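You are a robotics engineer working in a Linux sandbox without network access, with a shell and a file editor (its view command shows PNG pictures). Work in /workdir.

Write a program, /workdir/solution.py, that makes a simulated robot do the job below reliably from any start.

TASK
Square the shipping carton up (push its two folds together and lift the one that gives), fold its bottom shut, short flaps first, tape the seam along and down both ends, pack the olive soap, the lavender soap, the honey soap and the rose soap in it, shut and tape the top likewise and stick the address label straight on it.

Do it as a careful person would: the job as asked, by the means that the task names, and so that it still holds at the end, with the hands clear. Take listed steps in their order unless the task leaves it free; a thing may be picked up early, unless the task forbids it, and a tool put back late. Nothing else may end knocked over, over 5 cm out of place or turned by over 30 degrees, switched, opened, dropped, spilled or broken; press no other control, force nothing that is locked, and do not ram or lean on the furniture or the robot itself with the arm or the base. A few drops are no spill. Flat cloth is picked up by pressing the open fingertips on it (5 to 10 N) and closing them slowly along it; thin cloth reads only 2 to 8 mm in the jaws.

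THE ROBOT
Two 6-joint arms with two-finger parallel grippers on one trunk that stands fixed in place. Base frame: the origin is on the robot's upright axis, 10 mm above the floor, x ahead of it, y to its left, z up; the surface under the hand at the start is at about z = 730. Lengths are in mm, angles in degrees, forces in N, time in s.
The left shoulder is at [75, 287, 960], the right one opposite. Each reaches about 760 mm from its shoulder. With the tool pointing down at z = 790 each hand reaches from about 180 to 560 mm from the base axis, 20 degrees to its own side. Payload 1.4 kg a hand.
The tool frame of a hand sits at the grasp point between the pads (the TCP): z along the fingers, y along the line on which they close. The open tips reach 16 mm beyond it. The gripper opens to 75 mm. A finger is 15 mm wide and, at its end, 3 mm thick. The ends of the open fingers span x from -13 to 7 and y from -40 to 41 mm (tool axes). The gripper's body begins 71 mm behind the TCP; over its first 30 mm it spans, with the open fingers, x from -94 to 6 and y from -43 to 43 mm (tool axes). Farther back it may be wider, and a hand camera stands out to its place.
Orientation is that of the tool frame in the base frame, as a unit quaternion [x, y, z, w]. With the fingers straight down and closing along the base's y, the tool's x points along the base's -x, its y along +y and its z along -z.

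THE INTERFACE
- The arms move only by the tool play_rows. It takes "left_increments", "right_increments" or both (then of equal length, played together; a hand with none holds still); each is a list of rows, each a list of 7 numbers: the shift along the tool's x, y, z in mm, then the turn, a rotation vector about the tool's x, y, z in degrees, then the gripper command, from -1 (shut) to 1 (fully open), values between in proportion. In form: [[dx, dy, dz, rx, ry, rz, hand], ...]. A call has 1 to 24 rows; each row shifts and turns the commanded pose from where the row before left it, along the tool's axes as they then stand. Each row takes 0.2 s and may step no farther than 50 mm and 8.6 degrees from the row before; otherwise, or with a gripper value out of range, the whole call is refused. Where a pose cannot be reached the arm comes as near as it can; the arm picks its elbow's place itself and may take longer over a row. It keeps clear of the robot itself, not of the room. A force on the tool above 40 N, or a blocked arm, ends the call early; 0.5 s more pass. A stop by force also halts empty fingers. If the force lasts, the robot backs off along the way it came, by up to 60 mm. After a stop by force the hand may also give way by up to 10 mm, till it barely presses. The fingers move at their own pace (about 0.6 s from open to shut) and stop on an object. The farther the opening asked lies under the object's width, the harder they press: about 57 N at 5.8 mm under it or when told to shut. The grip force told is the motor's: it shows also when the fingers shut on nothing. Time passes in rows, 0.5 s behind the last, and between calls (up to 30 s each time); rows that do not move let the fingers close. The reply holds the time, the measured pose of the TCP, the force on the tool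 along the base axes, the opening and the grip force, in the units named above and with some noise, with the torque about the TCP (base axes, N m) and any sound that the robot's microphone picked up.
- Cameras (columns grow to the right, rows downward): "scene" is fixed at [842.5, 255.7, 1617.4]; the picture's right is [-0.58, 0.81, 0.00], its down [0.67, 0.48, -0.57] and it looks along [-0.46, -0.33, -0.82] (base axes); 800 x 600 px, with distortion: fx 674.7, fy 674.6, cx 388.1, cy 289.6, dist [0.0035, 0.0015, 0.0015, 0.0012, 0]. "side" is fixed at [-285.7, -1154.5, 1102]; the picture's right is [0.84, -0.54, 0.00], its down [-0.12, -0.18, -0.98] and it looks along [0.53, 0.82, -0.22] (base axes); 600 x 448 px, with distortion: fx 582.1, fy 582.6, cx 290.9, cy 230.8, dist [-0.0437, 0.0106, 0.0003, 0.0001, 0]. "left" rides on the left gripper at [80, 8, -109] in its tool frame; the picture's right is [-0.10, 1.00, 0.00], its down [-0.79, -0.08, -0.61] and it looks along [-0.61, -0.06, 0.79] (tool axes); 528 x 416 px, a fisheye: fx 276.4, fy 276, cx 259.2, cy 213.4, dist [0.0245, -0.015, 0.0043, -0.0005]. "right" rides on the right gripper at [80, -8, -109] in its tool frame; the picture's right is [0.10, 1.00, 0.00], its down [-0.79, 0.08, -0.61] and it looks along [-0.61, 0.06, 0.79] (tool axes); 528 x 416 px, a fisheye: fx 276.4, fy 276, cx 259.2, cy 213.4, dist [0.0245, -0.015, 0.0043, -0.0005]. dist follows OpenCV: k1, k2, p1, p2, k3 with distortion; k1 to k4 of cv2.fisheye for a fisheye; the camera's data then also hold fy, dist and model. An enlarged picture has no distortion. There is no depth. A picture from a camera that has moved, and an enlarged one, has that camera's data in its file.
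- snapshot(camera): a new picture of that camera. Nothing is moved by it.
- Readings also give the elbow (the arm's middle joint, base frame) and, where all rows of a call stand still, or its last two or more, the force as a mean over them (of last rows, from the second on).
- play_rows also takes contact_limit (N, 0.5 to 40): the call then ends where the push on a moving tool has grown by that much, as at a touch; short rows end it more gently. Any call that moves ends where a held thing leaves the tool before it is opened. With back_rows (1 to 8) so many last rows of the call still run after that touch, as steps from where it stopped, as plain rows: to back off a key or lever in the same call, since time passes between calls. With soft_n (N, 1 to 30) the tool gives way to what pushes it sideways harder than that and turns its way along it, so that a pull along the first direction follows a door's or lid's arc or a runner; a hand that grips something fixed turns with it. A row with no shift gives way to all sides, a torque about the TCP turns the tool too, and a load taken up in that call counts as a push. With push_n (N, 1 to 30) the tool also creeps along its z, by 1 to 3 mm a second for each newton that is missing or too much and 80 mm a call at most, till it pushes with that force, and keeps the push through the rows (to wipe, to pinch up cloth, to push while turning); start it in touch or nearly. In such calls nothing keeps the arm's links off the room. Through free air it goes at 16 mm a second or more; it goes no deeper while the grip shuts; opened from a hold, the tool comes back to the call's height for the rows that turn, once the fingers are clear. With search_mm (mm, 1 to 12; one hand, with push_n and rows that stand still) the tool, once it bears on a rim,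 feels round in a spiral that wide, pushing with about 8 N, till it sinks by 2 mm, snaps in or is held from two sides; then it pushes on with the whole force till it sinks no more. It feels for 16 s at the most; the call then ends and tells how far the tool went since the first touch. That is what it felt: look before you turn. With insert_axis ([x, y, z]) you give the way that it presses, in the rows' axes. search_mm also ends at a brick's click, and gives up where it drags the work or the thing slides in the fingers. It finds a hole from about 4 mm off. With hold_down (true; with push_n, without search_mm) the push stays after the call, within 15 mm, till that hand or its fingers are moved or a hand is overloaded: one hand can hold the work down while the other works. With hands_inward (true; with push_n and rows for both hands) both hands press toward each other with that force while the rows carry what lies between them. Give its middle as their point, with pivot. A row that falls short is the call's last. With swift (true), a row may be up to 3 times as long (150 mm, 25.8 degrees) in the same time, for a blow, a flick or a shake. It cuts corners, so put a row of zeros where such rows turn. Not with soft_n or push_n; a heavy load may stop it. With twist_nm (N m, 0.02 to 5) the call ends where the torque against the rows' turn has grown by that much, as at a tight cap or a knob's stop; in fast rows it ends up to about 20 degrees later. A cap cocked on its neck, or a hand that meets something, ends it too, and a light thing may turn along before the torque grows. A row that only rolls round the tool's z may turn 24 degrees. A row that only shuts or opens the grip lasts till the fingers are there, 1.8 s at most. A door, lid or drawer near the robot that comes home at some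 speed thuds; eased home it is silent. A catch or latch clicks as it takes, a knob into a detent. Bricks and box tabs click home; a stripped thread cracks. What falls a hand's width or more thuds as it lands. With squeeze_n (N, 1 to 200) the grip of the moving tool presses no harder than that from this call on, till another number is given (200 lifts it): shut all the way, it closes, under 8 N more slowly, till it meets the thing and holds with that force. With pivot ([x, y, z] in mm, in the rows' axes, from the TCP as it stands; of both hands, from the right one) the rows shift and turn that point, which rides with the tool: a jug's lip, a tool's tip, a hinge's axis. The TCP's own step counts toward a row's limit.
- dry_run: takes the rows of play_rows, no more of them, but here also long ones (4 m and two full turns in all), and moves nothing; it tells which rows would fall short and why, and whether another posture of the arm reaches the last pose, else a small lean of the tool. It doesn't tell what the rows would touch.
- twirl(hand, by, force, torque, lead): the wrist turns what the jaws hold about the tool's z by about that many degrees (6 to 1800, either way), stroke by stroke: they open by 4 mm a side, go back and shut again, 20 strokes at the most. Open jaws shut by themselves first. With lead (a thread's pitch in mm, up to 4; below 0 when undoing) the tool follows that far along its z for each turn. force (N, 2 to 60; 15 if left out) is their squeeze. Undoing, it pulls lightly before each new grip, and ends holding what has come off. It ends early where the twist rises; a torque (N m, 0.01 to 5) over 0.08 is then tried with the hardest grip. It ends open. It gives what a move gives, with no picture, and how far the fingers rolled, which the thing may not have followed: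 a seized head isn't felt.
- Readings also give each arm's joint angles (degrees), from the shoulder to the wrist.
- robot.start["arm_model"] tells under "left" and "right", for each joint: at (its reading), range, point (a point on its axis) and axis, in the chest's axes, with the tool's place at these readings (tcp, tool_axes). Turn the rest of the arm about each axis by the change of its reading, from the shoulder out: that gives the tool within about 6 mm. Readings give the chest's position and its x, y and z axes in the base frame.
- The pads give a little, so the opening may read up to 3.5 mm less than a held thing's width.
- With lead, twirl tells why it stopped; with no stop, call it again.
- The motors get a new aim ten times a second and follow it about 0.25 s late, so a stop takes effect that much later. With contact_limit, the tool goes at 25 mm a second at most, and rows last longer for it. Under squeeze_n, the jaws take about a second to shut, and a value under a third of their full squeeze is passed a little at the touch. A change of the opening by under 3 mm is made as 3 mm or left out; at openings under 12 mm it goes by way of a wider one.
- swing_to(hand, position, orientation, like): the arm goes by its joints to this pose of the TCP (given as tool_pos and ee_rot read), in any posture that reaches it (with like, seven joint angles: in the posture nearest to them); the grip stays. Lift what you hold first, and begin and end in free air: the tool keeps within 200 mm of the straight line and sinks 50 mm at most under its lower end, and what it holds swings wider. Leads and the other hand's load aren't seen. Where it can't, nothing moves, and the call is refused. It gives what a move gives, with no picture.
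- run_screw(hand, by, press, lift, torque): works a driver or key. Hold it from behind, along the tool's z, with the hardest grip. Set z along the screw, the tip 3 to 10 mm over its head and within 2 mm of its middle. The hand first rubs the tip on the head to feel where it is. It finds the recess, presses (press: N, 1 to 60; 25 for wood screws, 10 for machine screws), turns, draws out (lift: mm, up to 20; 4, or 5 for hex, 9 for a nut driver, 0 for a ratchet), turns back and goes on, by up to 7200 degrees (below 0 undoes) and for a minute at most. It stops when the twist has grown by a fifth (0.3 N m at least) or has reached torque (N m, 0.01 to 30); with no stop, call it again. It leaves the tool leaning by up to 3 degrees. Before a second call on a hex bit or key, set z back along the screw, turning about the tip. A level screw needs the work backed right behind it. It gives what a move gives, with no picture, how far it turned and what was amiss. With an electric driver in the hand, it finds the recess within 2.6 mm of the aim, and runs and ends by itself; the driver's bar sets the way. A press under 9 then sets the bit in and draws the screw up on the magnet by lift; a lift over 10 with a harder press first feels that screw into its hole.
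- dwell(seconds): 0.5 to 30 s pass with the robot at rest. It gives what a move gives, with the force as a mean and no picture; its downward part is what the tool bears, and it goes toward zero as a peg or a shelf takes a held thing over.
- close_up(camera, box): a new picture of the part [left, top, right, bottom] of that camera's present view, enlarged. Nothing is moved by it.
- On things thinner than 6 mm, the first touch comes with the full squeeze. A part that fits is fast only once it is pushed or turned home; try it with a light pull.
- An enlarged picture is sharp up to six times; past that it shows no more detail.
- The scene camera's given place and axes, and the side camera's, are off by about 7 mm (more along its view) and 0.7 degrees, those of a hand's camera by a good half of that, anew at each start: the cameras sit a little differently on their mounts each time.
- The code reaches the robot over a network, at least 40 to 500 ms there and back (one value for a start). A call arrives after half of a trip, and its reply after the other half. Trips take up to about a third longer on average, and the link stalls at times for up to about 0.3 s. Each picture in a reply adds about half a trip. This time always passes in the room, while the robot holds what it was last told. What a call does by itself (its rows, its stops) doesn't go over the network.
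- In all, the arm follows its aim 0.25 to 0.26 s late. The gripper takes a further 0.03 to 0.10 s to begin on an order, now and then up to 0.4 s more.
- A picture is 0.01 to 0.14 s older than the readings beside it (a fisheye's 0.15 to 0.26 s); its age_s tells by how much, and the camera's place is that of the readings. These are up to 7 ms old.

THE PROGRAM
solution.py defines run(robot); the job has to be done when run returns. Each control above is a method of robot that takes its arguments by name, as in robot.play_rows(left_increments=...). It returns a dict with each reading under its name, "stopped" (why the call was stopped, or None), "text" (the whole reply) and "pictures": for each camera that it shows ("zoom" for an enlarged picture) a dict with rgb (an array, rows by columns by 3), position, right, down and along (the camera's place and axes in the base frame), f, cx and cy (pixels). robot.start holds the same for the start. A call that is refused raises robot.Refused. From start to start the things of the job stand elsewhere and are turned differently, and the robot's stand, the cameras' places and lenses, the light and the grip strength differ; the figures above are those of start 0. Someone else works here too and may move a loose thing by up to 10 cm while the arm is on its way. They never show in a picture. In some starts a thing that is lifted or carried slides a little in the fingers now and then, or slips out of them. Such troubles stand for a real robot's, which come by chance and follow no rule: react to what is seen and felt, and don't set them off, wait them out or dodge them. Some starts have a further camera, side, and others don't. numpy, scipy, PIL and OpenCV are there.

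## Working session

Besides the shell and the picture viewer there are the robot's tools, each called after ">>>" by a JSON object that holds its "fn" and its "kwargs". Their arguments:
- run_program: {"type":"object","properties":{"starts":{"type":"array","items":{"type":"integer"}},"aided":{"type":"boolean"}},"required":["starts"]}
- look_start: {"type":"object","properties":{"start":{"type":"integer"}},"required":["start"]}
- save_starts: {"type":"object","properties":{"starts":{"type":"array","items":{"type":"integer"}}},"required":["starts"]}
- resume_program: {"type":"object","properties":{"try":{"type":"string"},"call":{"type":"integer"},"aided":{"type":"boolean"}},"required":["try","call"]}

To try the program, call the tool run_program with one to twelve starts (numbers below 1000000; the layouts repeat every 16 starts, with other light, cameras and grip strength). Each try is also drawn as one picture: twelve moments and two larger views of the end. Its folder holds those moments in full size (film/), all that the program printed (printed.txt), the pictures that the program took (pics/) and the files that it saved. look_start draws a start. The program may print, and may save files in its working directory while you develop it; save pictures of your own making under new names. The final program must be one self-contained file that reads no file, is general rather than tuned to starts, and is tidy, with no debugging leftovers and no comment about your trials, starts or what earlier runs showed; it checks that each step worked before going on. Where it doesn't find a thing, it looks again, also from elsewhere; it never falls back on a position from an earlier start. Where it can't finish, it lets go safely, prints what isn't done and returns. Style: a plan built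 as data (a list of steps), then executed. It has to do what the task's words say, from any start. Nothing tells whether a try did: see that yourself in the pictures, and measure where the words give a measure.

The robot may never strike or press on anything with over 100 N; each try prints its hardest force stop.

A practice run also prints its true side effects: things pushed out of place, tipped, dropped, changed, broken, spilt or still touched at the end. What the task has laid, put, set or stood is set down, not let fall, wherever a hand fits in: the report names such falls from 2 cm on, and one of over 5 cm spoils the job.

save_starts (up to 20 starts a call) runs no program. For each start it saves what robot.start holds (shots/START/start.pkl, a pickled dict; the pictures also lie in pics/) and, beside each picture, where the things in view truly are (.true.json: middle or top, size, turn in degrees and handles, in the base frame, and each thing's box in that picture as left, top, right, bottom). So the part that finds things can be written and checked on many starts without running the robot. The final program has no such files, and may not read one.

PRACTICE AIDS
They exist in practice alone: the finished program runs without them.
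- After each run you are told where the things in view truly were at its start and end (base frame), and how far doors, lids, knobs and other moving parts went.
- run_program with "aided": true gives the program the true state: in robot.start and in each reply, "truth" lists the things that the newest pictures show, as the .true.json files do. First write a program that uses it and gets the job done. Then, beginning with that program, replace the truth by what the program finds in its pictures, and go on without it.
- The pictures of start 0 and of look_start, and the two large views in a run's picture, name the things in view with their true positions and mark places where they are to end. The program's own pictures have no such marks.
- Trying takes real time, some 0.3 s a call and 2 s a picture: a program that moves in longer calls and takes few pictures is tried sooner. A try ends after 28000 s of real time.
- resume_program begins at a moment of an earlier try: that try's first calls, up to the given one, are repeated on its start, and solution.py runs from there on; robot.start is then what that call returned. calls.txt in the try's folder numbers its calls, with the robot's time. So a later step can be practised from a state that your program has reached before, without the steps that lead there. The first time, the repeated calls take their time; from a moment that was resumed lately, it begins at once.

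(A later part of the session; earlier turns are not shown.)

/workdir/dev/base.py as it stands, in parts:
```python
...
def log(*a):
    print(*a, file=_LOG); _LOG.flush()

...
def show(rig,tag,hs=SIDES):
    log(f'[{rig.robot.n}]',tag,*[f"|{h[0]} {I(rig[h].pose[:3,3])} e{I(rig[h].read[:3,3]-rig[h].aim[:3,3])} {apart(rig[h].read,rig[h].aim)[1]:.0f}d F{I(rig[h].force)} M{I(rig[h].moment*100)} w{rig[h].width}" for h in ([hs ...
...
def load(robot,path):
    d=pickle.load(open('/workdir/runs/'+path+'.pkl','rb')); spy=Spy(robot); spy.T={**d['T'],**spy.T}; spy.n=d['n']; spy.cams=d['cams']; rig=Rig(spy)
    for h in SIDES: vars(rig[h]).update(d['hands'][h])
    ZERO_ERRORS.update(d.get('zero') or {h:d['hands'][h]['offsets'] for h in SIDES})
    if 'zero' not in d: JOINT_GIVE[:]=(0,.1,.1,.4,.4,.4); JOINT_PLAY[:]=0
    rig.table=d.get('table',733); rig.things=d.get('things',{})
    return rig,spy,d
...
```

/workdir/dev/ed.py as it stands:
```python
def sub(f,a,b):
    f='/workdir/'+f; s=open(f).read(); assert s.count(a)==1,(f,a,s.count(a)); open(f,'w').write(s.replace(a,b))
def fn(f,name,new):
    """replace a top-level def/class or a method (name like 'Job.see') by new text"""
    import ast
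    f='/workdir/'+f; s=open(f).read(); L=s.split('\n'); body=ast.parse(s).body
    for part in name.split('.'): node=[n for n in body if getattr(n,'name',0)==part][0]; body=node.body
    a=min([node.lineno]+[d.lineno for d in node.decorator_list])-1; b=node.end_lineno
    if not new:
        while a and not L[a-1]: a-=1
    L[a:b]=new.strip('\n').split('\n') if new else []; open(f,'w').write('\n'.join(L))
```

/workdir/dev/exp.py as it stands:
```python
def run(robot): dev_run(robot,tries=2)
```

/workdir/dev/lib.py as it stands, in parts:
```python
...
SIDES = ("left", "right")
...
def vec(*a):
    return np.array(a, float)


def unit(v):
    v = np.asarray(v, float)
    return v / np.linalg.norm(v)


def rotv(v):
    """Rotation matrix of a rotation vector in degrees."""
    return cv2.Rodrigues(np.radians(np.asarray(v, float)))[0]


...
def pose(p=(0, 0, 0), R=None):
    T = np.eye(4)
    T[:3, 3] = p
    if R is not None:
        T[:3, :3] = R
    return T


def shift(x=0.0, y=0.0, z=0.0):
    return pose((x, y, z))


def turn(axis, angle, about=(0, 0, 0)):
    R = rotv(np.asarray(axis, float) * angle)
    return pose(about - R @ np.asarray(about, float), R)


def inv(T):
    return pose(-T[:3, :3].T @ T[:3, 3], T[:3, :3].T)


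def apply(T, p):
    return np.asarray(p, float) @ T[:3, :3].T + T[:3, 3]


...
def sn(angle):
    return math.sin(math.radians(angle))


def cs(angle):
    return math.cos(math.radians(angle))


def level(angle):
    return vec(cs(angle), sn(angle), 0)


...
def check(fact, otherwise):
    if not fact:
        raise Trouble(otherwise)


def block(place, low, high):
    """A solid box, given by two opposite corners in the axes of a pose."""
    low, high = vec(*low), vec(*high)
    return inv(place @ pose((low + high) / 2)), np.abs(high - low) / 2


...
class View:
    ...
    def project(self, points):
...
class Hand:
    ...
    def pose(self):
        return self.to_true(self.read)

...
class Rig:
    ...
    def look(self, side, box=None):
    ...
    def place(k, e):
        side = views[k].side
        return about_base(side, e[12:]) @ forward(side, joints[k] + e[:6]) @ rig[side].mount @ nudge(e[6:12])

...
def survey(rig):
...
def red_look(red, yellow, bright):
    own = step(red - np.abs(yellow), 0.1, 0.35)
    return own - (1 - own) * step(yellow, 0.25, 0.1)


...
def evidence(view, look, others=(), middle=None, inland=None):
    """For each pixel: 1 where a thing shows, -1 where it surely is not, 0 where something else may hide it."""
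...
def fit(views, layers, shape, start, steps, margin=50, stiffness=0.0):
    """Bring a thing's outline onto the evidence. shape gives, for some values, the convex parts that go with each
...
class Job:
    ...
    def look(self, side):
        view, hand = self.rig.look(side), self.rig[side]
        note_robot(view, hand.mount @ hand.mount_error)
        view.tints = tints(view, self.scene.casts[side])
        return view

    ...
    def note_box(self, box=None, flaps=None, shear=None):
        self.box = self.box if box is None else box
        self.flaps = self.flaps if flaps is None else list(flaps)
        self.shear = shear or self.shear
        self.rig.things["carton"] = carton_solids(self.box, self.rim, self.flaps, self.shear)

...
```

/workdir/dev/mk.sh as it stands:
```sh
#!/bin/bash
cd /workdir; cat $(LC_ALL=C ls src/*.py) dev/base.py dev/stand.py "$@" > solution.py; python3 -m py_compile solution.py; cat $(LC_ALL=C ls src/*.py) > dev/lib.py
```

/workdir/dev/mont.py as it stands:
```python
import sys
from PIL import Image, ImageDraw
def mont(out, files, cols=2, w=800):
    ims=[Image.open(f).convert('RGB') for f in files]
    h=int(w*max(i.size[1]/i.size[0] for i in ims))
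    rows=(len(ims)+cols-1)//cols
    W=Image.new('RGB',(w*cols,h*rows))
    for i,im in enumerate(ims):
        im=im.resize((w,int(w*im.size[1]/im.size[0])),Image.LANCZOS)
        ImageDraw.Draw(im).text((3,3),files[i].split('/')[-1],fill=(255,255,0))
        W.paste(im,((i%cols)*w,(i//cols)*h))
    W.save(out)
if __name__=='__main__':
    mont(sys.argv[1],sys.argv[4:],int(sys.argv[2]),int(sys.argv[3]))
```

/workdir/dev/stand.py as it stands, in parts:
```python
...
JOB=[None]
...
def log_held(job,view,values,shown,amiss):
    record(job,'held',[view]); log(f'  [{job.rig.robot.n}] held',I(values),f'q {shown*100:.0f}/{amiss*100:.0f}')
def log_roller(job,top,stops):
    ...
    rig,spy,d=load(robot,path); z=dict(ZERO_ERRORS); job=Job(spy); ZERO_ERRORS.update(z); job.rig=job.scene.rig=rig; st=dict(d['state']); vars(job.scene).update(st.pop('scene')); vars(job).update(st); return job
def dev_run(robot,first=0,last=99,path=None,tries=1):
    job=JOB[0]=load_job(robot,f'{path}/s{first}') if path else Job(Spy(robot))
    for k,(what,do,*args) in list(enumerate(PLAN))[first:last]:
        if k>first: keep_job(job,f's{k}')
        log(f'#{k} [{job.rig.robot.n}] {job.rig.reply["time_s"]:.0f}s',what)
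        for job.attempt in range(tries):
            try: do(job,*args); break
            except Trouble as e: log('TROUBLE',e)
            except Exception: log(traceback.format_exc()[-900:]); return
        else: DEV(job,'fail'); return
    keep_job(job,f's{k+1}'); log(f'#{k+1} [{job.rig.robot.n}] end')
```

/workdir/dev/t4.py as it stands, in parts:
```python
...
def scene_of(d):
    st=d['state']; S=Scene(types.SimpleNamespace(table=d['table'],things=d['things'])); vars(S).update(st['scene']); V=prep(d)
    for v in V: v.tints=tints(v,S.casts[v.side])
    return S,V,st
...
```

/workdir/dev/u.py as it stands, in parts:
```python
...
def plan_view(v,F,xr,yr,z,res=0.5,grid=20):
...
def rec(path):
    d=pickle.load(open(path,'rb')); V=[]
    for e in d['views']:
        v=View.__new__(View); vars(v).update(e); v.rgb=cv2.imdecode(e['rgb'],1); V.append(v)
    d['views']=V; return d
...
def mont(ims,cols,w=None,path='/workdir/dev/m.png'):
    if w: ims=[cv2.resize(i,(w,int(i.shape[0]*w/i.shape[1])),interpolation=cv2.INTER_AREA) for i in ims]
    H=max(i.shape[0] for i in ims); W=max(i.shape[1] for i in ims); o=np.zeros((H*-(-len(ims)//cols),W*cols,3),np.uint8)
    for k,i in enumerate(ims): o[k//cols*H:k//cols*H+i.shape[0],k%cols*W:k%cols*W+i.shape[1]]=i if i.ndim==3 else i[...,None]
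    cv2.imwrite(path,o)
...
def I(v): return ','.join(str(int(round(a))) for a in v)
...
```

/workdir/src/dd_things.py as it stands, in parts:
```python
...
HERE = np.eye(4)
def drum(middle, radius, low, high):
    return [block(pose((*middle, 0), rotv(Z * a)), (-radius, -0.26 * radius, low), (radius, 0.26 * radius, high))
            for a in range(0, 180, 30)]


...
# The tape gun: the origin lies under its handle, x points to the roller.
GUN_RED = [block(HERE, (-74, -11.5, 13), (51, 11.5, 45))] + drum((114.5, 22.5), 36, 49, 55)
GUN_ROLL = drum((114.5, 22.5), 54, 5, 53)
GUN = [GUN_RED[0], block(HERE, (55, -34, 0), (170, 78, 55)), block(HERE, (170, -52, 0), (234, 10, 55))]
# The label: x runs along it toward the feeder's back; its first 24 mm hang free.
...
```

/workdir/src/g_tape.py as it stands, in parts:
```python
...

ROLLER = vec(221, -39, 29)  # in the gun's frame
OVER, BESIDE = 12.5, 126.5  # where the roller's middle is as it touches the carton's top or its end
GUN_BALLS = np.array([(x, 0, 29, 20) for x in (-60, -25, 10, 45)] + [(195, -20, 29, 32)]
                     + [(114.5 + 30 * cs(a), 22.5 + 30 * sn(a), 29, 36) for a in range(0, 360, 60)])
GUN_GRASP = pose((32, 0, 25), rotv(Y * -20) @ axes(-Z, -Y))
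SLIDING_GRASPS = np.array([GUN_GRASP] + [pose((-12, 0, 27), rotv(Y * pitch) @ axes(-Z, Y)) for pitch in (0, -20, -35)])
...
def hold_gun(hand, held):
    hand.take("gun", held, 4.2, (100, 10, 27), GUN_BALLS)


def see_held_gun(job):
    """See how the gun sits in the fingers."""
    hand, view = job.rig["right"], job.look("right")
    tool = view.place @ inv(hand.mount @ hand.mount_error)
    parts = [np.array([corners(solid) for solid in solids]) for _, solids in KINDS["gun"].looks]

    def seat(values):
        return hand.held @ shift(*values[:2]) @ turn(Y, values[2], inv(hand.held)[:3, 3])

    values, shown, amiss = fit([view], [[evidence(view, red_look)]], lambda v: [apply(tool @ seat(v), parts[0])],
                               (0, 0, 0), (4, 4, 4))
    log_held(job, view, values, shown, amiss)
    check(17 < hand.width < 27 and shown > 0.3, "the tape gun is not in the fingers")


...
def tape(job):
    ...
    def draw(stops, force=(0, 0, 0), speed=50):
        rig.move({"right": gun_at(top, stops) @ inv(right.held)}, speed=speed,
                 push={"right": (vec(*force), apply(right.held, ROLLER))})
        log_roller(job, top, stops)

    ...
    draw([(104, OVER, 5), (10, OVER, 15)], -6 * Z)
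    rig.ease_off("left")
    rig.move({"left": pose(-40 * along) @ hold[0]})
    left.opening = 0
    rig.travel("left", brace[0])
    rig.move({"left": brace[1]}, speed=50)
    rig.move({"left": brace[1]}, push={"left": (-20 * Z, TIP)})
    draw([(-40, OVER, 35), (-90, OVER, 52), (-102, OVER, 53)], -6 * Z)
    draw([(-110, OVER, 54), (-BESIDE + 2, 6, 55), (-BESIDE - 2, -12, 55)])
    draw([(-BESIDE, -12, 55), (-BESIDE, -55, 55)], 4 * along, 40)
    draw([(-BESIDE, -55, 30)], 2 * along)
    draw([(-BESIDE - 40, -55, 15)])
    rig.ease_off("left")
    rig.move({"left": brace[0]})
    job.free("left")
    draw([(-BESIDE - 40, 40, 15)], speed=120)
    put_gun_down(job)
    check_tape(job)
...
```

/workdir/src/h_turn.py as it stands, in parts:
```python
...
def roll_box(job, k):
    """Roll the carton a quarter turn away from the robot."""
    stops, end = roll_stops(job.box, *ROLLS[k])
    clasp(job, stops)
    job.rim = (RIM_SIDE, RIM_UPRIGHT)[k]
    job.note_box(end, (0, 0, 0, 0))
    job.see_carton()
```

```bash
cd /workdir && cat > dev/t6.py <<'E'
import sys; sys.path.insert(0,'/workdir/dev')
from u import *
from t4 import scene_of
C=[]
for f in glob.glob('/workdir/runs/04[678]*/rec*survey.pkl')+glob.glob('/workdir/runs/046*/rec*more.pkl'):
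    d=rec(f); t=d['allT'].get('red tape gun')
    if not t: continue
    G=pose((*t['handles'][0][:2],d['table']),rotv(Z*t['yaw']))@shift(15)
    c=apply(inv(G),t['centre']); 
    for v in d['views']:
        p=apply(G,(170,0,54)); e=p-v.place[:3,3]; off=np.degrees(np.arccos(unit(e)@v.place[:3,2]))
        uv=v.project(apply(G,(219,-33,54)))
        if off<35 and uv[1]<170: C.append((np.linalg.norm(e)/abs(unit(e)[2])**2,f,v,G))
    print(I(c*10),end='  ')
C.sort(key=lambda c:c[0]); print([round(c[0]) for c in C[:4]])
mont([plan_view(v,G,(-90,250),(-70,90),54,0.4) for _,f,v,G in C[:4]],2)
E
python3 dev/t6.py
```

```text
785,175,281  780,162,290  790,174,262  786,180,284  780,175,274  783,172,326  790,170,280  789,169,281  783,181,280  782,181,341  779,178,355  790,176,277  781,176,271  784,179,349  792,170,292  784,164,357  783,172,326  782,181,341  779,178,355  784,179,349  784,164,357  [557, 771, 808, 823]
```

View /workdir/dev/m.png

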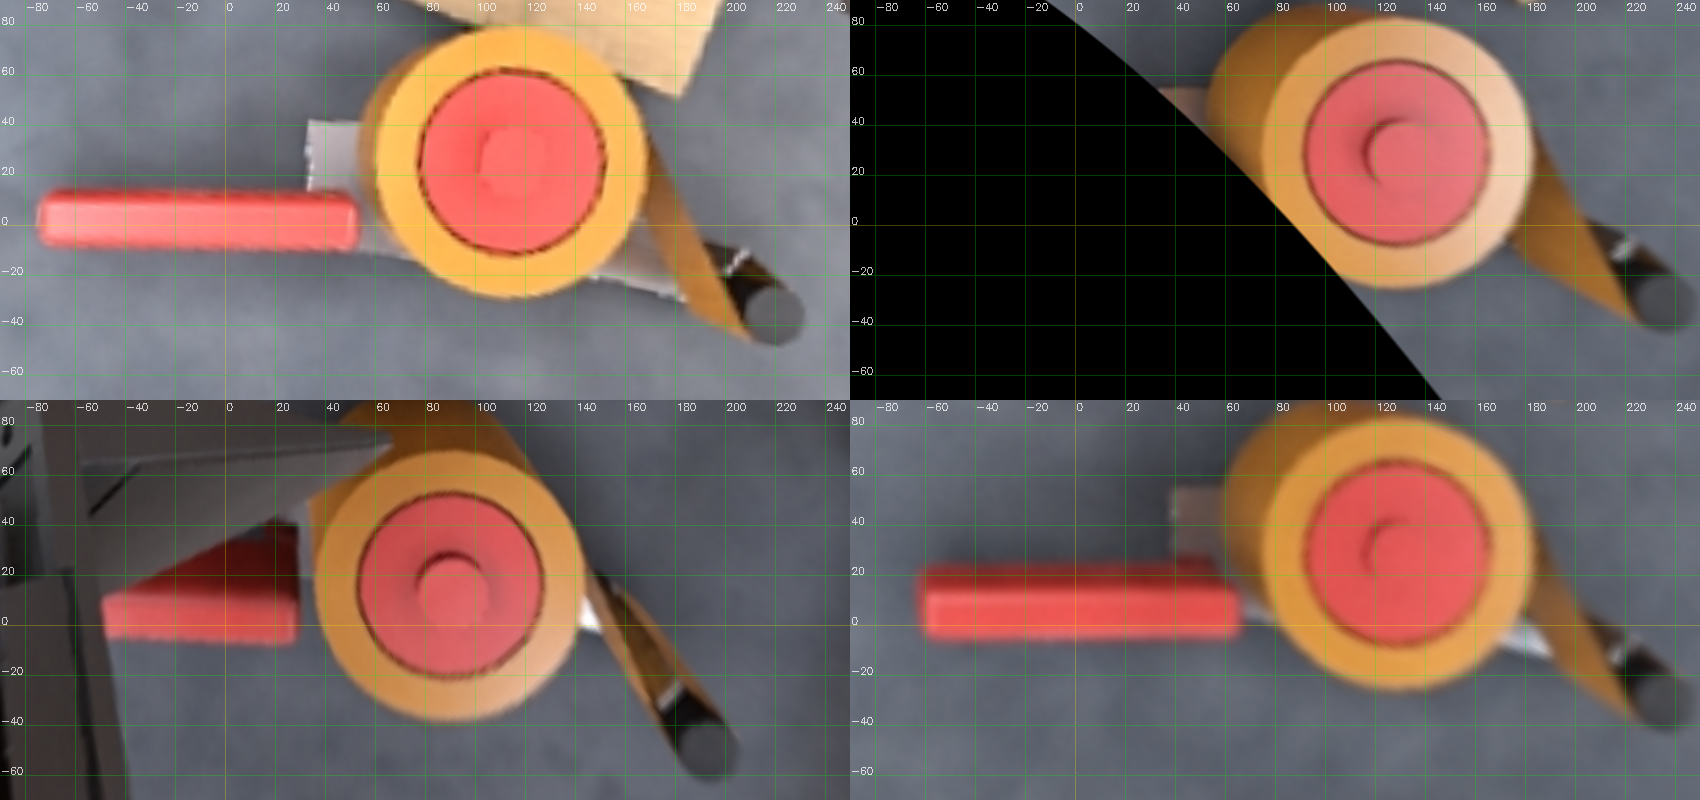

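```bash
cd /workdir && cat > /tmp/e.py <<'E'
import sys; sys.path.insert(0,'dev')
from ed import *
f='src/dd_things.py'
sub(f,"drum((114.5, 22.5), 36, 49, 55)","drum((115, 25), 36, 49, 55)")
sub(f,"drum((114.5, 22.5), 54, 5, 53)","drum((115, 25), 54, 5, 53)")
sub(f,"block(HERE, (55, -34, 0), (170, 78, 55)), block(HERE, (170, -52, 0), (234, 10, 55))","block(HERE, (55, -31, 0), (170, 80, 55)), block(HERE, (170, -46, 0), (233, 14, 55))")
f='src/g_tape.py'
sub(f,"ROLLER = vec(221, -39, 29)","ROLLER = vec(220, -33, 29)")
sub(f,"OVER, BESIDE = 12.5, 126.5","OVER, BESIDE = 12, 126")
sub(f,"[(195, -20, 29, 32)]","[(195, -15, 29, 32)]")
sub(f,"(114.5 + 30 * cs(a), 22.5 + 30 * sn(a), 29, 36)","(115 + 30 * cs(a), 25 + 30 * sn(a), 29, 36)")
sub(f,"GUN_GRASP = pose(","HUB = np.array([(115, 25, 54) + 36.5 * level(a) for a in range(0, 360, 10)])\nGUN_GRASP = pose(")
fn(f,'see_held_gun','''
def gun_seat(view, tool):
    """The gun's pose in the tool's axes, by its red hub, or None where that does not show."""
    def seat(values):
        return inv(GUN_GRASP) @ turn(Y, values[1], GUN_GRASP[:3, 3]) @ turn(Z, values[2], GUN_GRASP[:3, 3]) @ shift(values[0])

    layer = evidence(view, lambda *tint: 2 * np.maximum(red_look(*tint), 0) - 1)
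    values, shown, amiss = fit([view], [[layer]], lambda v: [[apply(tool @ seat(v), HUB)]], (0, 0, 0), (4, 4, 3), 25)
    log_held(JOB[0], view, values, shown, amiss)
    return seat(values) if shown > 0.35 and amiss < 0.2 else None


def see_held_gun(job):
    """See how the gun sits in the fingers."""
    hand = job.rig["right"]
    view = job.look("right")
    seat = gun_seat(view, view.place @ inv(hand.mount @ hand.mount_error))
    check(17 < hand.width < 27 and seat is not None, "the tape gun is not in the fingers")
    hold_gun(hand, seat)
''')
sub('dev/stand.py',"held',I(values),","held',I(10*values),")
E
python3 /tmp/e.py; dev/mk.sh dev/exp.py; cat > dev/t6.py <<'E'
import sys; sys.path.insert(0,'/workdir/dev')
from u import *
from t4 import scene_of
lib.JOB=[0]; lib.log_held=lambda j,v,x,a,b:print(x,round(a,2),round(b,2))
for f in sorted(glob.glob('/workdir/runs/051*/rec*held.pkl')):
    d=rec(f); S,V,st=scene_of(d); v=V[0]; h=d['hands']['right']; gun_seat(v,v.place@inv(h['mount']@h['mount_error']))
E
python3 dev/t6.py
```

```text
[-2.8  1.   1. ] 0.72 0.0
[-2.9  1.   1. ] 0.72 0.0
[-3.9 -1.6  1.3] 0.72 0.0
[-2.5 -0.5  1.1] 0.71 0.0
[-2.8 -0.6  1. ] 0.71 0.0
[-0.8  0.9  0.8] 0.69 0.0
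```

```bash
cd /workdir && cat dev/base.py | cut -c1-260; cat dev/fake.py dev/fakes.sh | cut -c1-240
```

```text
import pickle, time, os, sys, traceback
np.set_printoptions(precision=1, suppress=True, linewidth=200)
_LOG = open('log.txt', 'w') if not os.environ.get('OFFLINE') else sys.stdout
def log(*a):
    print(*a, file=_LOG); _LOG.flush()

class Spy:
    """dev wrapper: counts calls, keeps truth, saves debug pictures"""
    def __init__(s, robot):
        s.r=robot; s.start=robot.start; s.Refused=robot.Refused; s.n=0; s.T={}; s.k=0; s.cams={}; s.moved=-1; s.see(robot.start)
    def see(s,r):
        for t in r.get('truth',[]): s.T[t['name'].replace('shipping carton','').strip() or 'front wall']=dict(t,n=s.n)
    def __getattr__(s,name):
        def call(**kw):
            s.n+=1; r=getattr(s.r,name)(**kw); s.see(r)
            if name=='play_rows': s.moved=s.n
            if name in('play_rows','dwell'):
                extra=[l for l in r['text'].split('\n') if not l.startswith(('left_','right_','chest','time_s','left joints','right joints','stops so far','hardest'))]
                if extra and 'as much as was asked' not in extra[0]: log(f'  [{s.n}]',' / '.join(extra).replace('the force on the tool changed by as much as was asked','touch').split('; the commanded pose')[0][:150])
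            return r
        return call
    def zoom(s, cam, p, size, tag=''):
        if cam not in s.cams: s.cams[cam] = s.start['pictures'][cam] if cam in s.start['pictures'] else s.snapshot(camera=cam)['pictures'][cam]
        c = s.cams[cam]; d = np.asarray(p) - c['position']; z = d @ c['along']
        u, v = c['cx'] + c['f'] * (d @ c['right'])/z, c['cy'] + c['f'] * (d @ c['down'])/z; r = c['f'] * size / z / 2
        H,W=c['rgb'].shape[:2]; r=min(r,W/2-2); u=np.clip(u,r,W-r); v=np.clip(v,.75*r,H-.75*r)
        s.save(s.close_up(camera=cam,box=[int(a) for a in (u - r, v - .75 * r, u + r, v + .75 * r)])['pictures']['zoom']['rgb'],cam+'_'+tag)
    def save(s,rgb,tag):
        cv2.imwrite(f'{s.k:03d}_{tag}.png',rgb[...,::-1]); s.k+=1
    def carton(s, tag=''):
        f=s.T.get('front wall',{}); g=lambda n:f"{s.T[n]['now']:.0f}" if n in s.T and s.T[n]['n']>=s.n-1 else '?'
        log('  T',tag, *([I(f['centre']), f['yaw'], f['tilt']] if f.get('n',-9)>=s.n-1 else []),'W',g('left wall'),g('back wall'),*[e[0]+' '+','.join(g(f'{k} {e} flap') for k in ('left','right','front','back')) for e in ('bottom','top')])
def I(v): return ','.join(str(int(round(a))) for a in v)
def show(rig,tag,hs=SIDES):
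    log(f'[{rig.robot.n}]',tag,*[f"|{h[0]} {I(rig[h].pose[:3,3])} e{I(rig[h].read[:3,3]-rig[h].aim[:3,3])} {apart(rig[h].read,rig[h].aim)[1]:.0f}d F{I(rig[h].force)} M{I(rig[h].moment*100)} w{rig[h].width}" for h in ([hs] if isinstance(hs,str) else hs)])
def keep(rig,name,**more):
    rig.rest()
    pickle.dump(dict(hands={h:vars(rig[h]) for h in SIDES},zero=ZERO_ERRORS,table=rig.table,things=rig.things,T=rig.robot.T,cams=rig.robot.cams,n=rig.robot.n,**more),open(name+'.pkl','wb'))
def load(robot,path):
    d=pickle.load(open('/workdir/runs/'+path+'.pkl','rb')); spy=Spy(robot); spy.T={**d['T'],**spy.T}; spy.n=d['n']; spy.cams=d['cams']; rig=Rig(spy)
    for h in SIDES: vars(rig[h]).update(d['hands'][h])
    ZERO_ERRORS.update(d.get('zero') or {h:d['hands'][h]['offsets'] for h in SIDES})
    if 'zero' not in d: JOINT_GIVE[:]=(0,.1,.1,.4,.4,.4); JOINT_PLAY[:]=0
    rig.table=d.get('table',733); rig.things=d.get('things',{})
    return rig,spy,d
tip=touching
def true_things(rig):
    for n,t in rig.robot.T.items():
        if 'soap' in n or 'feeder' in n:
            s=vec(*t['size'])/2; rig.things[n]=[block(pose(t['centre'],rotv(Z*t['yaw'])),-s,s)]
def box_frame(spy,zt=733):
    f=spy.T['front wall']; new=lambda n:spy.T[n]['n']>=spy.n-1
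    a,b=('front wall','back wall') if new('back wall') and new('front wall') else ('left wall','right wall')
    if not (new(a) and new(b)): log('  STALE')
    c=(vec(*spy.T[a]['centre'])+spy.T[b]['centre'])/2
    return pose((c[0],c[1],zt),rotv(Z*f['yaw']))
"""offline dry run of the whole PLAN on cached scenes: perfect tracking, no pictures. usage: fake.py layout [first last]"""
import os,sys,pickle,time; os.environ['OFFLINE']='1'; os.environ['OMP_NUM_THREADS']=os.environ['OPENBLAS_NUM_THREADS']='1'; os.chdir('/tmp'); sys.path.insert(0,'/workdir')
import solution as S, numpy as np
class Fake:
    class Refused(Exception): pass
    def __init__(s,d):
        s.T={h:d['hands'][h]['aim'].copy() for h in S.SIDES}; s.w={h:d['hands'][h]['width'] for h in S.SIDES}; s.t=0; s.start=s.r()
    def r(s):
        o=dict(stopped=None,text='time_s',pictures={},time_s=s.t)
        for h in S.SIDES:
            o.update({h+'_joint angles':S.joints_told(h,S.inverse(h,s.T[h])[0]),h+'_tool_pos':s.T[h][:3,3].copy(),h+'_wrist_force':[0,0,0],h+'_moment':[0,0,0],h+'_gripper_width':s.w[h]})
        return o
    def play_rows(s,**k):
        for h in S.SIDES:
            for r in k.get(h+'_increments',[]):
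                assert np.linalg.norm(r[:3])<=50 and np.linalg.norm(r[3:6])<=8.6
                s.T[h]=s.T[h]@S.pose(r[:3],S.rotv(r[3:6])); s.w[h]=round((r[6]+1)*37.5,1); n=len(k[h+'_increments'])
        s.t+=.2*n+.8; return s.r()
    def dwell(s,seconds): s.t+=seconds+.3; return s.r()
real=S.check
S.check=lambda f,m:real(f or not m.startswith(('no ','there is no','the right hand cannot')),m)
S.Job.look=lambda *a,**k:None; S.Scene.find=lambda *a:True; S.Scene.layers=lambda *a:None; S.fit_tube=lambda v,l,a,b:(a,b,1,0); S.fit_box=lambda v,l,b,r,a,w:(b,a,1,0)
S.log_carton=S.see_held_gun=S.log_roller=lambda *a:None; S.taped_share=lambda *a:1; S.Rig.feel_table=lambda *a:0
exec(open('/workdir/dev/fake_more.py').read())
out=[]; S.log=lambda *a:out.append(' '.join(map(str,a)).strip()) if str(a[0]).strip().startswith(tuple(os.environ.get('SHOW','site').split(','))) else None
d=pickle.load(open(f'/workdir/dev/scenes/{sys.argv[1]}.pkl','rb')); f=Fake(d); job=S.Job(S.Spy(f)); rig=job.rig; rig.table=d['table']; S.ZERO_ERRORS.update(d['zero'])
for h in S.SIDES: rig[h].mount=d['hands'][h]['mount']
for n,P in d['places'].items(): job.scene.note(n,P,S.WALLS if n=='walls' else None)
job.scene.corner=d['places']['walls']; job.note_tube(job.scene['carton'],2); t0=time.time()
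for k,(what,do,*args) in list(enumerate(S.PLAN))[1:int(sys.argv[2]) if sys.argv[2:] else 99]:
    try: do(job,*args)
    except S.Trouble as e:
        import traceback; job.F={f.f_code.co_name:dict(f.f_locals) for f,_ in traceback.walk_tb(e.__traceback__)}; out.append(f'FAIL #{k} {what}: {e} @'+'>'.join(x.name for x in traceback.extract_tb(e.__traceback__)[1:])); break
print(f'L{sys.argv[1]} robot {f.t:.0f}s cpu {time.time()-t0:.0f}s','|'.join(out).replace(' the carton ',' ').replace('site ','').replace('dislike ',''))
#!/bin/bash
cd /workdir; L=${1:-$(ls dev/scenes | sed 's/.pkl//' | sort -n)}; echo $L | tr ' ' '\n' | xargs -P2 -I{} sh -c "python3 dev/fake.py {} $2 2>&1 | tail -5"
```

```bash
cd /workdir && cat > /tmp/e.py <<'E'
import sys; sys.path.insert(0,'dev')
from ed import *
f='src/g_tape.py'
sub(f,"""    draw([(-110, OVER, 54), (-BESIDE + 2, 6, 55), (-BESIDE - 2, -12, 55)])
    draw([(-BESIDE, -12, 55), (-BESIDE, -55, 55)], 4 * along, 40)""","""    draw([(-112, OVER, 54), (-BESIDE - 6, 6, 55), (-BESIDE - 9, -16, 55)])
    draw([(-BESIDE, -16, 55), (-BESIDE, -55, 55)], 4 * along, 40)""")
sub('dev/fake.py',"lambda v,l,b,r,a,w:(b,a,1,0)","lambda v,l,b,r,a,s,w:(b,a,s,1,0)")
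sub('dev/stand.py',"def dev_run(robot,first=0,last=99,path=None,tries=1):\n","""def dev_run(robot,first=0,last=99,path=None,tries=1,resume=()):
    if robot.start['time_s']>1:
        def miss(p): d=pickle.load(open(f'/workdir/runs/{p[0]}/s{p[1]}.pkl','rb')); return sum(np.linalg.norm(d['hands'][h]['read'][:3,3]-robot.start[h+'_tool_pos']) for h in SIDES)
        path,first=min(resume,key=miss)
""")
sub('src/h_turn.py',"job.note_box(end, (0, 0, 0, 0))","job.note_box(end, (0, 0, 0, 0), 90)")
E
python3 /tmp/e.py; echo "def run(robot): dev_run(robot,tries=1,resume=[('051_start10',12),('051_start11',8)])" > dev/exp.py; dev/mk.sh dev/exp.py
```

```text
(no output)
```

>>> {"fn": "resume_program", "kwargs": {"try": "051_start10", "call": 263, "aided": true}}

```text
start 10: the program ran to its end; ended at 759 s after 170 calls; force stops 0; side effects: none; picture: runs/052_start10/film.png
truly, at the start (base frame, mm): olive soap middle [323.0, 4.0, 754.0], turned 177.0 degrees; shipping carton inside top [362.0, -228.0, 816.0], turned -115.0 degrees; lavender soap middle [365.0, 193.0, 754.0], turned 164.0 degrees; honey soap middle [459.0, -22.0, 754.0], turned 159.0 degrees; rose soap middle [482.0, 115.0, 754.0], turned 111.0 degrees; address label middle [583.0, 9.0, 812.0], turned -120.0 degrees; shipping carton left bottom flap middle [341.0, -179.0, 745.0], turned to 0.0 degrees (shut 90.0, open 0.0); shipping carton front bottom flap middle [322.0, -209.0, 739.0], turned to 0.0 degrees (shut 90.0, open 0.0); shipping carton left wall middle [413.0, -213.0, 745.0], turned to 2.0 degrees (shut 90.0, open 0.0); shipping carton back bottom flap middle [258.0, -344.0, 748.0], turned to 0.0 degrees (shut 90.0, open 0.0); shipping carton left top flap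 middle [485.0, -247.0, 745.0], turned to 0.0 degrees (shut 90.0, open 0.0); shipping carton front top flap middle [474.0, -281.0, 739.0], turned to 0.0 degrees (shut 90.0, open 0.0); shipping carton back wall middle [333.0, -380.0, 748.0], turned to 178.0 degrees (shut 90.0, open 0.0); shipping carton right bottom flap middle [246.0, -377.0, 741.0], turned to -0.0 degrees (shut 90.0, open 0.0); shipping carton right wall middle [318.0, -412.0, 741.0], turned to 2.0 degrees (shut 90.0, open 0.0); shipping carton back top flap middle [409.0, -416.0, 748.0], turned to 0.0 degrees (shut 90.0, open 0.0)
truly, at the end (base frame, mm): shipping carton middle [411.0, -126.0, 893.0], turned -108.0 degrees; olive soap middle [507.0, 234.0, 754.0], turned -109.0 degrees; shipping carton inside top [449.0, -139.0, 816.0], turned -108.0 degrees; lavender soap middle [365.0, 193.0, 754.0], turned 164.0 degrees; honey soap middle [312.0, 92.0, 754.0], turned -89.0 degrees; rose soap middle [482.0, 115.0, 754.0], turned 111.0 degrees; address label middle [583.0, 9.0, 812.0], turned -120.0 degrees; shipping carton front top flap middle [332.0, -100.0, 891.0], turned to 1.5 degrees (shut 90.0, open 0.0); shipping carton left top flap middle [370.0, 3.0, 816.0], turned to 1.2 degrees (shut 90.0, open 0.0); shipping carton right top flap middle [300.0, -209.0, 816.0], turned to 0.3 degrees (shut 90.0, open 0.0); shipping carton front bottom flap middle [455.0, -141.0, 854.0], turned to 90.2 degrees (shut 90.0, open 0.0); shipping carton left wall middle [446.0, -22.0, 816.0], turned to 88.6 degrees (shut 90.0, open 0.0); shipping carton back top flap middle [331.0, -103.0, 739.0], turned to 0.9 degrees (shut 90.0, open 0.0); shipping carton right wall middle [376.0, -234.0, 816.0], turned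 to 88.6 degrees (shut 90.0, open 0.0); shipping carton left bottom flap middle [474.0, -71.0, 816.0], turned to 89.9 degrees (shut 90.0, open 0.0); shipping carton right bottom flap middle [427.0, -211.0, 815.0], turned to 89.9 degrees (shut 90.0, open 0.0)
truly, parts that move: shipping carton left bottom flap turns from 90 (shut) to 0 (open) degrees: 0 at the start, -0.1 to 121.1 on the way, 89.9 at the end; shipping carton front bottom flap turns from 90 (shut) to 0 (open) degrees: 0 at the start, 0 to 90.3 on the way, 90.2 at the end; shipping carton left wall turns from 90 (shut) to 0 (open) degrees: 2 at the start, 2 to 135 on the way, 88.6 at the end; shipping carton back bottom flap turns from 90 (shut) to 0 (open) degrees: 0 at the start, -3.6 to 90.3 on the way, 90.2 at the end; shipping carton left top flap turns from 90 (shut) to 0 (open) degrees: 0 at the start, 0 to 2.4 on the way, 1.2 at the end; shipping carton front top flap turns from 90 (shut) to 0 (open) degrees: 0 at the start, 0 to 13.6 on the way, 1.5 at the end; shipping carton back wall turns from 90 (shut) to 0 (open) degrees: 178 at the start, 45 to 178 on the way, 91.4 at the end; shipping carton right bottom flap turns from 90 (shut) to 0 (open) degrees: -0 at the start, -1.2 to 134 on the way, 89.9 at the end
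```

>>> {"fn": "resume_program", "kwargs": {"try": "051_start11", "call": 161, "aided": true}}

```text
start 11: the program ran to its end; ended at 622 s after 197 calls; force stops 0; side effects: none; picture: runs/053_start11/film.png
truly, at the start (base frame, mm): shipping carton middle [442.0, -265.0, 733.0], turned -53.0 degrees; olive soap middle [426.0, -40.0, 748.0], turned 149.0 degrees; shipping carton inside top [411.0, -289.0, 810.0], turned -53.0 degrees; lavender soap middle [389.0, 200.0, 748.0], turned -176.0 degrees; honey soap middle [569.0, 176.0, 748.0], turned 146.0 degrees; rose soap middle [340.0, 56.0, 748.0], turned -107.0 degrees; address label middle [612.0, 9.0, 806.0], turned -130.0 degrees; shipping carton left bottom flap middle [357.0, -285.0, 740.0], turned to 0.0 degrees (shut 90.0, open 0.0); shipping carton left wall middle [421.0, -237.0, 740.0], turned to 2.0 degrees (shut 90.0, open 0.0); shipping carton front bottom flap middle [375.0, -315.0, 733.0], turned to 0.0 degrees (shut 90.0, open 0.0); shipping carton left top flap middle [485.0, -189.0, 740.0], turned to 0.0 degrees (shut 90.0, open 0.0); shipping carton front top flap middle [509.0, -214.0, 733.0], turned to 0.0 degrees (shut 90.0, open 0.0); shipping carton back bottom flap middle [466.0, -435.0, 742.0], turned to 0.0 degrees (shut 90.0, open 0.0); shipping carton back wall middle [533.0, -384.0, 742.0], turned to 178.0 degrees (shut 90.0, open 0.0); shipping carton back top flap middle [600.0, -334.0, 742.0], turned to 0.0 degrees (shut 90.0, open 0.0); shipping carton right bottom flap middle [490.0, -461.0, 736.0], turned to -0.0 degrees (shut 90.0, open 0.0)
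truly, at the end (base frame, mm): shipping carton middle [188.0, -179.0, 847.0], turned -88.0 degrees; olive soap middle [391.0, 306.0, 748.0], turned 170.0 degrees; shipping carton inside top [263.0, -176.0, 890.0], turned -88.0 degrees; lavender soap middle [389.0, 200.0, 748.0], turned -176.0 degrees; honey soap middle [569.0, 176.0, 748.0], turned 146.0 degrees; rose soap middle [340.0, 56.0, 748.0], turned -107.0 degrees; address label middle [612.0, 9.0, 806.0], turned -130.0 degrees; shipping carton left bottom flap middle [259.0, -106.0, 891.0], turned to 90.0 degrees (shut 90.0, open 0.0); shipping carton right bottom flap middle [267.0, -253.0, 893.0], turned to 90.0 degrees (shut 90.0, open 0.0); shipping carton back bottom flap middle [302.0, -181.0, 898.0], turned to 90.3 degrees (shut 90.0, open 0.0); shipping carton left wall middle [261.0, -68.0, 849.0], turned to 87.4 degrees (shut 90.0, open 0.0); shipping carton front bottom flap middle [224.0, -178.0, 894.0], turned to 90.3 degrees (shut 90.0, open 0.0); shipping carton right wall middle [269.0, -292.0, 851.0], turned to 87.4 degrees (shut 90.0, open 0.0); shipping carton back wall middle [342.0, -180.0, 854.0], turned to 92.6 degrees (shut 90.0, open 0.0); shipping carton right top flap middle [273.0, -292.0, 771.0], turned to 0.5 degrees (shut 90.0, open 0.0); shipping carton left top flap middle [265.0, -69.0, 770.0], turned to 1.0 degrees (shut 90.0, open 0.0)
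truly, parts that move: shipping carton left bottom flap turns from 90 (shut) to 0 (open) degrees: 0 at the start, 0 to 118.9 on the way, 90 at the end; shipping carton left wall turns from 90 (shut) to 0 (open) degrees: 2 at the start, 2 to 135 on the way, 87.4 at the end; shipping carton front bottom flap turns from 90 (shut) to 0 (open) degrees: 0 at the start, -0.7 to 90.3 on the way, 90.3 at the end; shipping carton left top flap turns from 90 (shut) to 0 (open) degrees: 0 at the start, 0 to 2.2 on the way, 1 at the end; shipping carton front top flap turns from 90 (shut) to 0 (open) degrees: 0 at the start, -0.3 to 1.5 on the way, 0.8 at the end; shipping carton back bottom flap turns from 90 (shut) to 0 (open) degrees: 0 at the start, -4 to 90.3 on the way, 90.3 at the end; shipping carton back wall turns from 90 (shut) to 0 (open) degrees: 178 at the start, 45 to 178 on the way, 92.6 at the end; shipping carton back top flap turns from 90 (shut) to 0 (open) degrees: 0 at the start, -0.1 to 1.7 on the way, 1.2 at the end
```

```bash
cd /workdir && cat > dev/logs.sh <<'E'
#!/bin/bash
# usage: logs.sh [from-step] [n last runs]: logs of all starts of the last run(s)
cd /workdir; for N in $(ls runs | cut -d_ -f1 | sort -nu | tail -${2:-1}); do for D in runs/${N}_*; do echo "== $D"; sed -n "/^#${1:-[0-9]*} /,\$p" $D/log.txt | sed 's/ the carton//; s/  */ /g; s/ the / /g; s/heard: //; s/, rip/+/g' | cut -c1-200 | awk '/^#/{printf "\n%s %s %s", $1,$2,$3; next}{printf ";%s",$0}'; echo; done; done
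E
dev/logs.sh "" 2; python3 dev/mont.py dev/m.png 3 520 runs/052_start10/[0-9]*{clasp,fail}*.png runs/053_start11/[0-9]*{clasp,fail}*.png
```

```text
== runs/052_start10

#12 [263] 467s; [267] gun r d -1,-1,-2 q 95/2; [271] gun r d -1,-1,0 q 86/1; [275] held -16,12,6 q 70/0; [282] held -18,8,6 q 70/0; [284] rip; roller -5,2,1 at 126,-12,-15; roller 0,8,6 at 110,10,0; [287] rip++; roller 1,-5,-2 at 10,12,15; [294] rip++; [295] rip; roller -3,2,-2 at -102,12,53; roller -2,3,4 at -135,-16,55; [297] rip+; roller 5,-2,8 at -126,-55,55; [299] snap; [307] held -15,11,8 q 70/0; [313] gun r d 2,1,0 q 88/1; [317] carton r 432,-142,-59 d -1,3,0 a 90,90,90,90 true 90,90,90,90 sh 86/89 q 88/2; orange 64,63,65,65,68,67,63,59,54,44,27; orange 66,67,69; orange 72,69,66
#13 [325] 578s;[332] clasp |l 334,-87,855 e-2,12,-14 4d F-3,13,0 M-5,-3,6 w0.0 |r 327,-338,850 e14,-22,-11 9d F1,-12,-1 M-2,3,-13 w0.0; [339] carton r 373,-214,-88 d -1,-7,0 a 90,90,90,90 true 90,90,90,90 sh 86/89 q 89/2
#14 [340] 610s; [347] right hand out of reach, approached as far as arm can: row 6 (row 6: arm would meet robot's body; short by 9.0 mm and 0.0 degrees);[348] clasp |l 479,-82,871 e0,10,-6 3d F-4,11,0 M-1,-9,2 w0.0 |r 480,-335,877 e6,-13,-7 4d F-2,-9,2 M-4,-6,-2 w0.0; [356] carton r 396,-211,-91 d -3,-67,-2 a 0,0,0,0 true 90,90,90,? sh 90/89 q 76/4; [360] carton l 396,-215,-91 d 4,0,0 a 0,0,0,0 true 90,90,90,? sh 90/89 q 83/5
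#15 [361] 649s; [367] right hand out of reach, approached as far as arm can: row 13 (row 13: arm would meet robot's body; short by 12.0 mm and 0.0 degrees) / th; [368] right forearm leant on something, up to 21 N;[368] clasp |l 428,-86,832 e0,9,-7 3d F-4,9,1 M-2,-1,5 w0.0 |r 414,-342,838 e-3,-6,-4 2d F-3,-7,2 M-2,-3,1 w0.0; [376] carton r 421,-216,-95 d 1,25,-4 a 0,1,0,0 true ?,?,0,1 sh 90/89 q 85/1
#16 [377] 677s;[384] towed |r 306,-80,901 e2,-2,1 1d F-1,-3,2 M0,1,0 w0.0; [393] carton r 381,-115,-113 d -39,-3,33 a 0,4,0,0 true -0,?,1,1 sh 90/89 q 82/2; [396] carton r 381,-117,-112 d 1,1,1 a 8,8,4,0 true -0,?,1,1 sh 90/89 q 84/2;[402] towed |r 306,-80,902 e2,-1,2 1d F0,-2,2 M-5,2,7 w0.0; [411] carton r 380,-116,-111 d -39,-3,35 a 0,5,0,0 true 0,?,1,1 sh 90/89 q 82/2; [414] carton r 380,-116,-111 d 0,0,0 a 8,7,5,0 true 0,?,1,1 sh 90/89 q 83/2;[420] towed |r 305,-81,901 e1,-3,2 1d F0,-3,3 M1,-2,3 w0.0; [429] carton r 379,-117,-110 d -36,-3,36 a 0,5,0,0 true 0,?,1,1 sh 90/89 q 83/2; [432] carton r 379,-117,-109 d 0,0,1 a 10,8,3,0 true 0,?,1,1 sh 90/89 q 74/2;TROUBLE does not follow hand
== runs/053_start11

#8 [161] 282s;[167] towed |l 350,-161,965 e-2,2,4 1d F-3,4,-1 M7,0,5 w2.7; [176] carton l 445,-172,-53 d 13,-4,0 a 0,1,-2,0 true -0,-0,0,1 sh 73/75 q 85/3;[182] towed |l 344,-162,963 e-3,3,2 1d F-3,4,-3 M-2,5,1 w2.7; [191] carton l 447,-177,-52 d 18,-5,0 a 0,1,-3,0 true -0,-0,0,0 sh 76/76 q 84/3;[197] towed |l 345,-162,963 e-2,4,2 1d F-2,4,-2 M-5,0,-1 w2.7; [206] carton l 445,-175,-52 d 16,-5,0 a 0,0,-2,1 true -0,-0,0,0 sh 77/76 q 84/3
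#9 [207] 347s;[213] short |r 483,-229,892 e6,-4,9 3d F-2,0,7 M-3,-7,-2 w0.0; [219] carton r 452,-158,-60 d -10,16,-8 a 74,1,1,-1 true 74,-2,-0,0 sh 88/87 q 75/2
#10 [220] 374s;[225] short |r 424,-103,887 e4,2,3 1d F3,-1,4 M-3,-1,-1 w0.0; [231] carton r 449,-152,-59 d -7,0,1 a 74,0,72,-1 true 74,-2,67,0 sh 87/87 q 84/2
#11 [232] 398s; [248] carton r 449,-151,-60 d 0,1,0 a 90,0,90,90 true 90,-2,90,90 sh 87/87 q 73/1; [260] carton l 449,-155,-61 d 3,-3,-1 a 88,54,88,54 true 89,51,89,53 sh 87/88 q 86/4
#12 [261] 452s; [265] gun r d 0,-2,-1 q 95/2; [269] gun r d -2,0,0 q 82/1; [273] held 25,-18,13 q 60/0; [280] held 26,-24,13 q 60/0; [282] rip; roller -5,1,1 at 126,-12,-15; roller 3,10,7 at 110,10,0; [285] rip++; roller 7,-2,-3 at 10,12,15; [292] rip++; [293] rip; roller 2,-1,-1 at -102,12,53; roller 1,4,5 at -135,-16,55; [295] rip+; roller 5,0,8 at -126,-55,55; [297] snap; [305] held 28,-21,13 q 60/0; [311] gun r d 3,0,0 q 79/1; [315] carton r 446,-150,-61 d -6,1,0 a 90,90,90,90 true 90,90,90,90 sh 87/87 q 85/1; orange 84,81,82,82,81,81,82,82,84,83,83; orange 70,68,70; orange 72,63,62
#13 [323] 565s;[329] clasp |l 320,-38,851 e0,8,-8 3d F0,10,0 M-1,-3,4 w0.0 |r 313,-293,840 e7,-7,-8 3d F2,-8,-2 M-7,3,-11 w0.0; [336] carton r 363,-165,-88 d 0,-2,0 a 90,90,90,90 true 90,90,90,90 sh 87/87 q 93/1
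#14 [337] 590s; [343] right hand out of reach, approached as far as arm can: row 6 (row 6: arm would meet robot's body; short by 5.0 mm and 0.0 degrees);[344] clasp |l 469,-40,869 e0,0,3 1d F-6,1,1 M4,-6,4 w0.0 |r 468,-284,862 e0,0,-1 1d F-2,0,2 M1,-6,2 w0.0; [352] carton r 270,-177,-86 d 10,-183,2 a 0,0,0,0 true 90,90,90,? sh 90/87 q 26/0; [356] carton l 273,-183,-89 d 6,2,-3 a 0,0,0,0 true 90,90,90,90 sh 90/87 q 47/3
#15 [357] 622s;TROUBLE left hand has no clear way to's end
```

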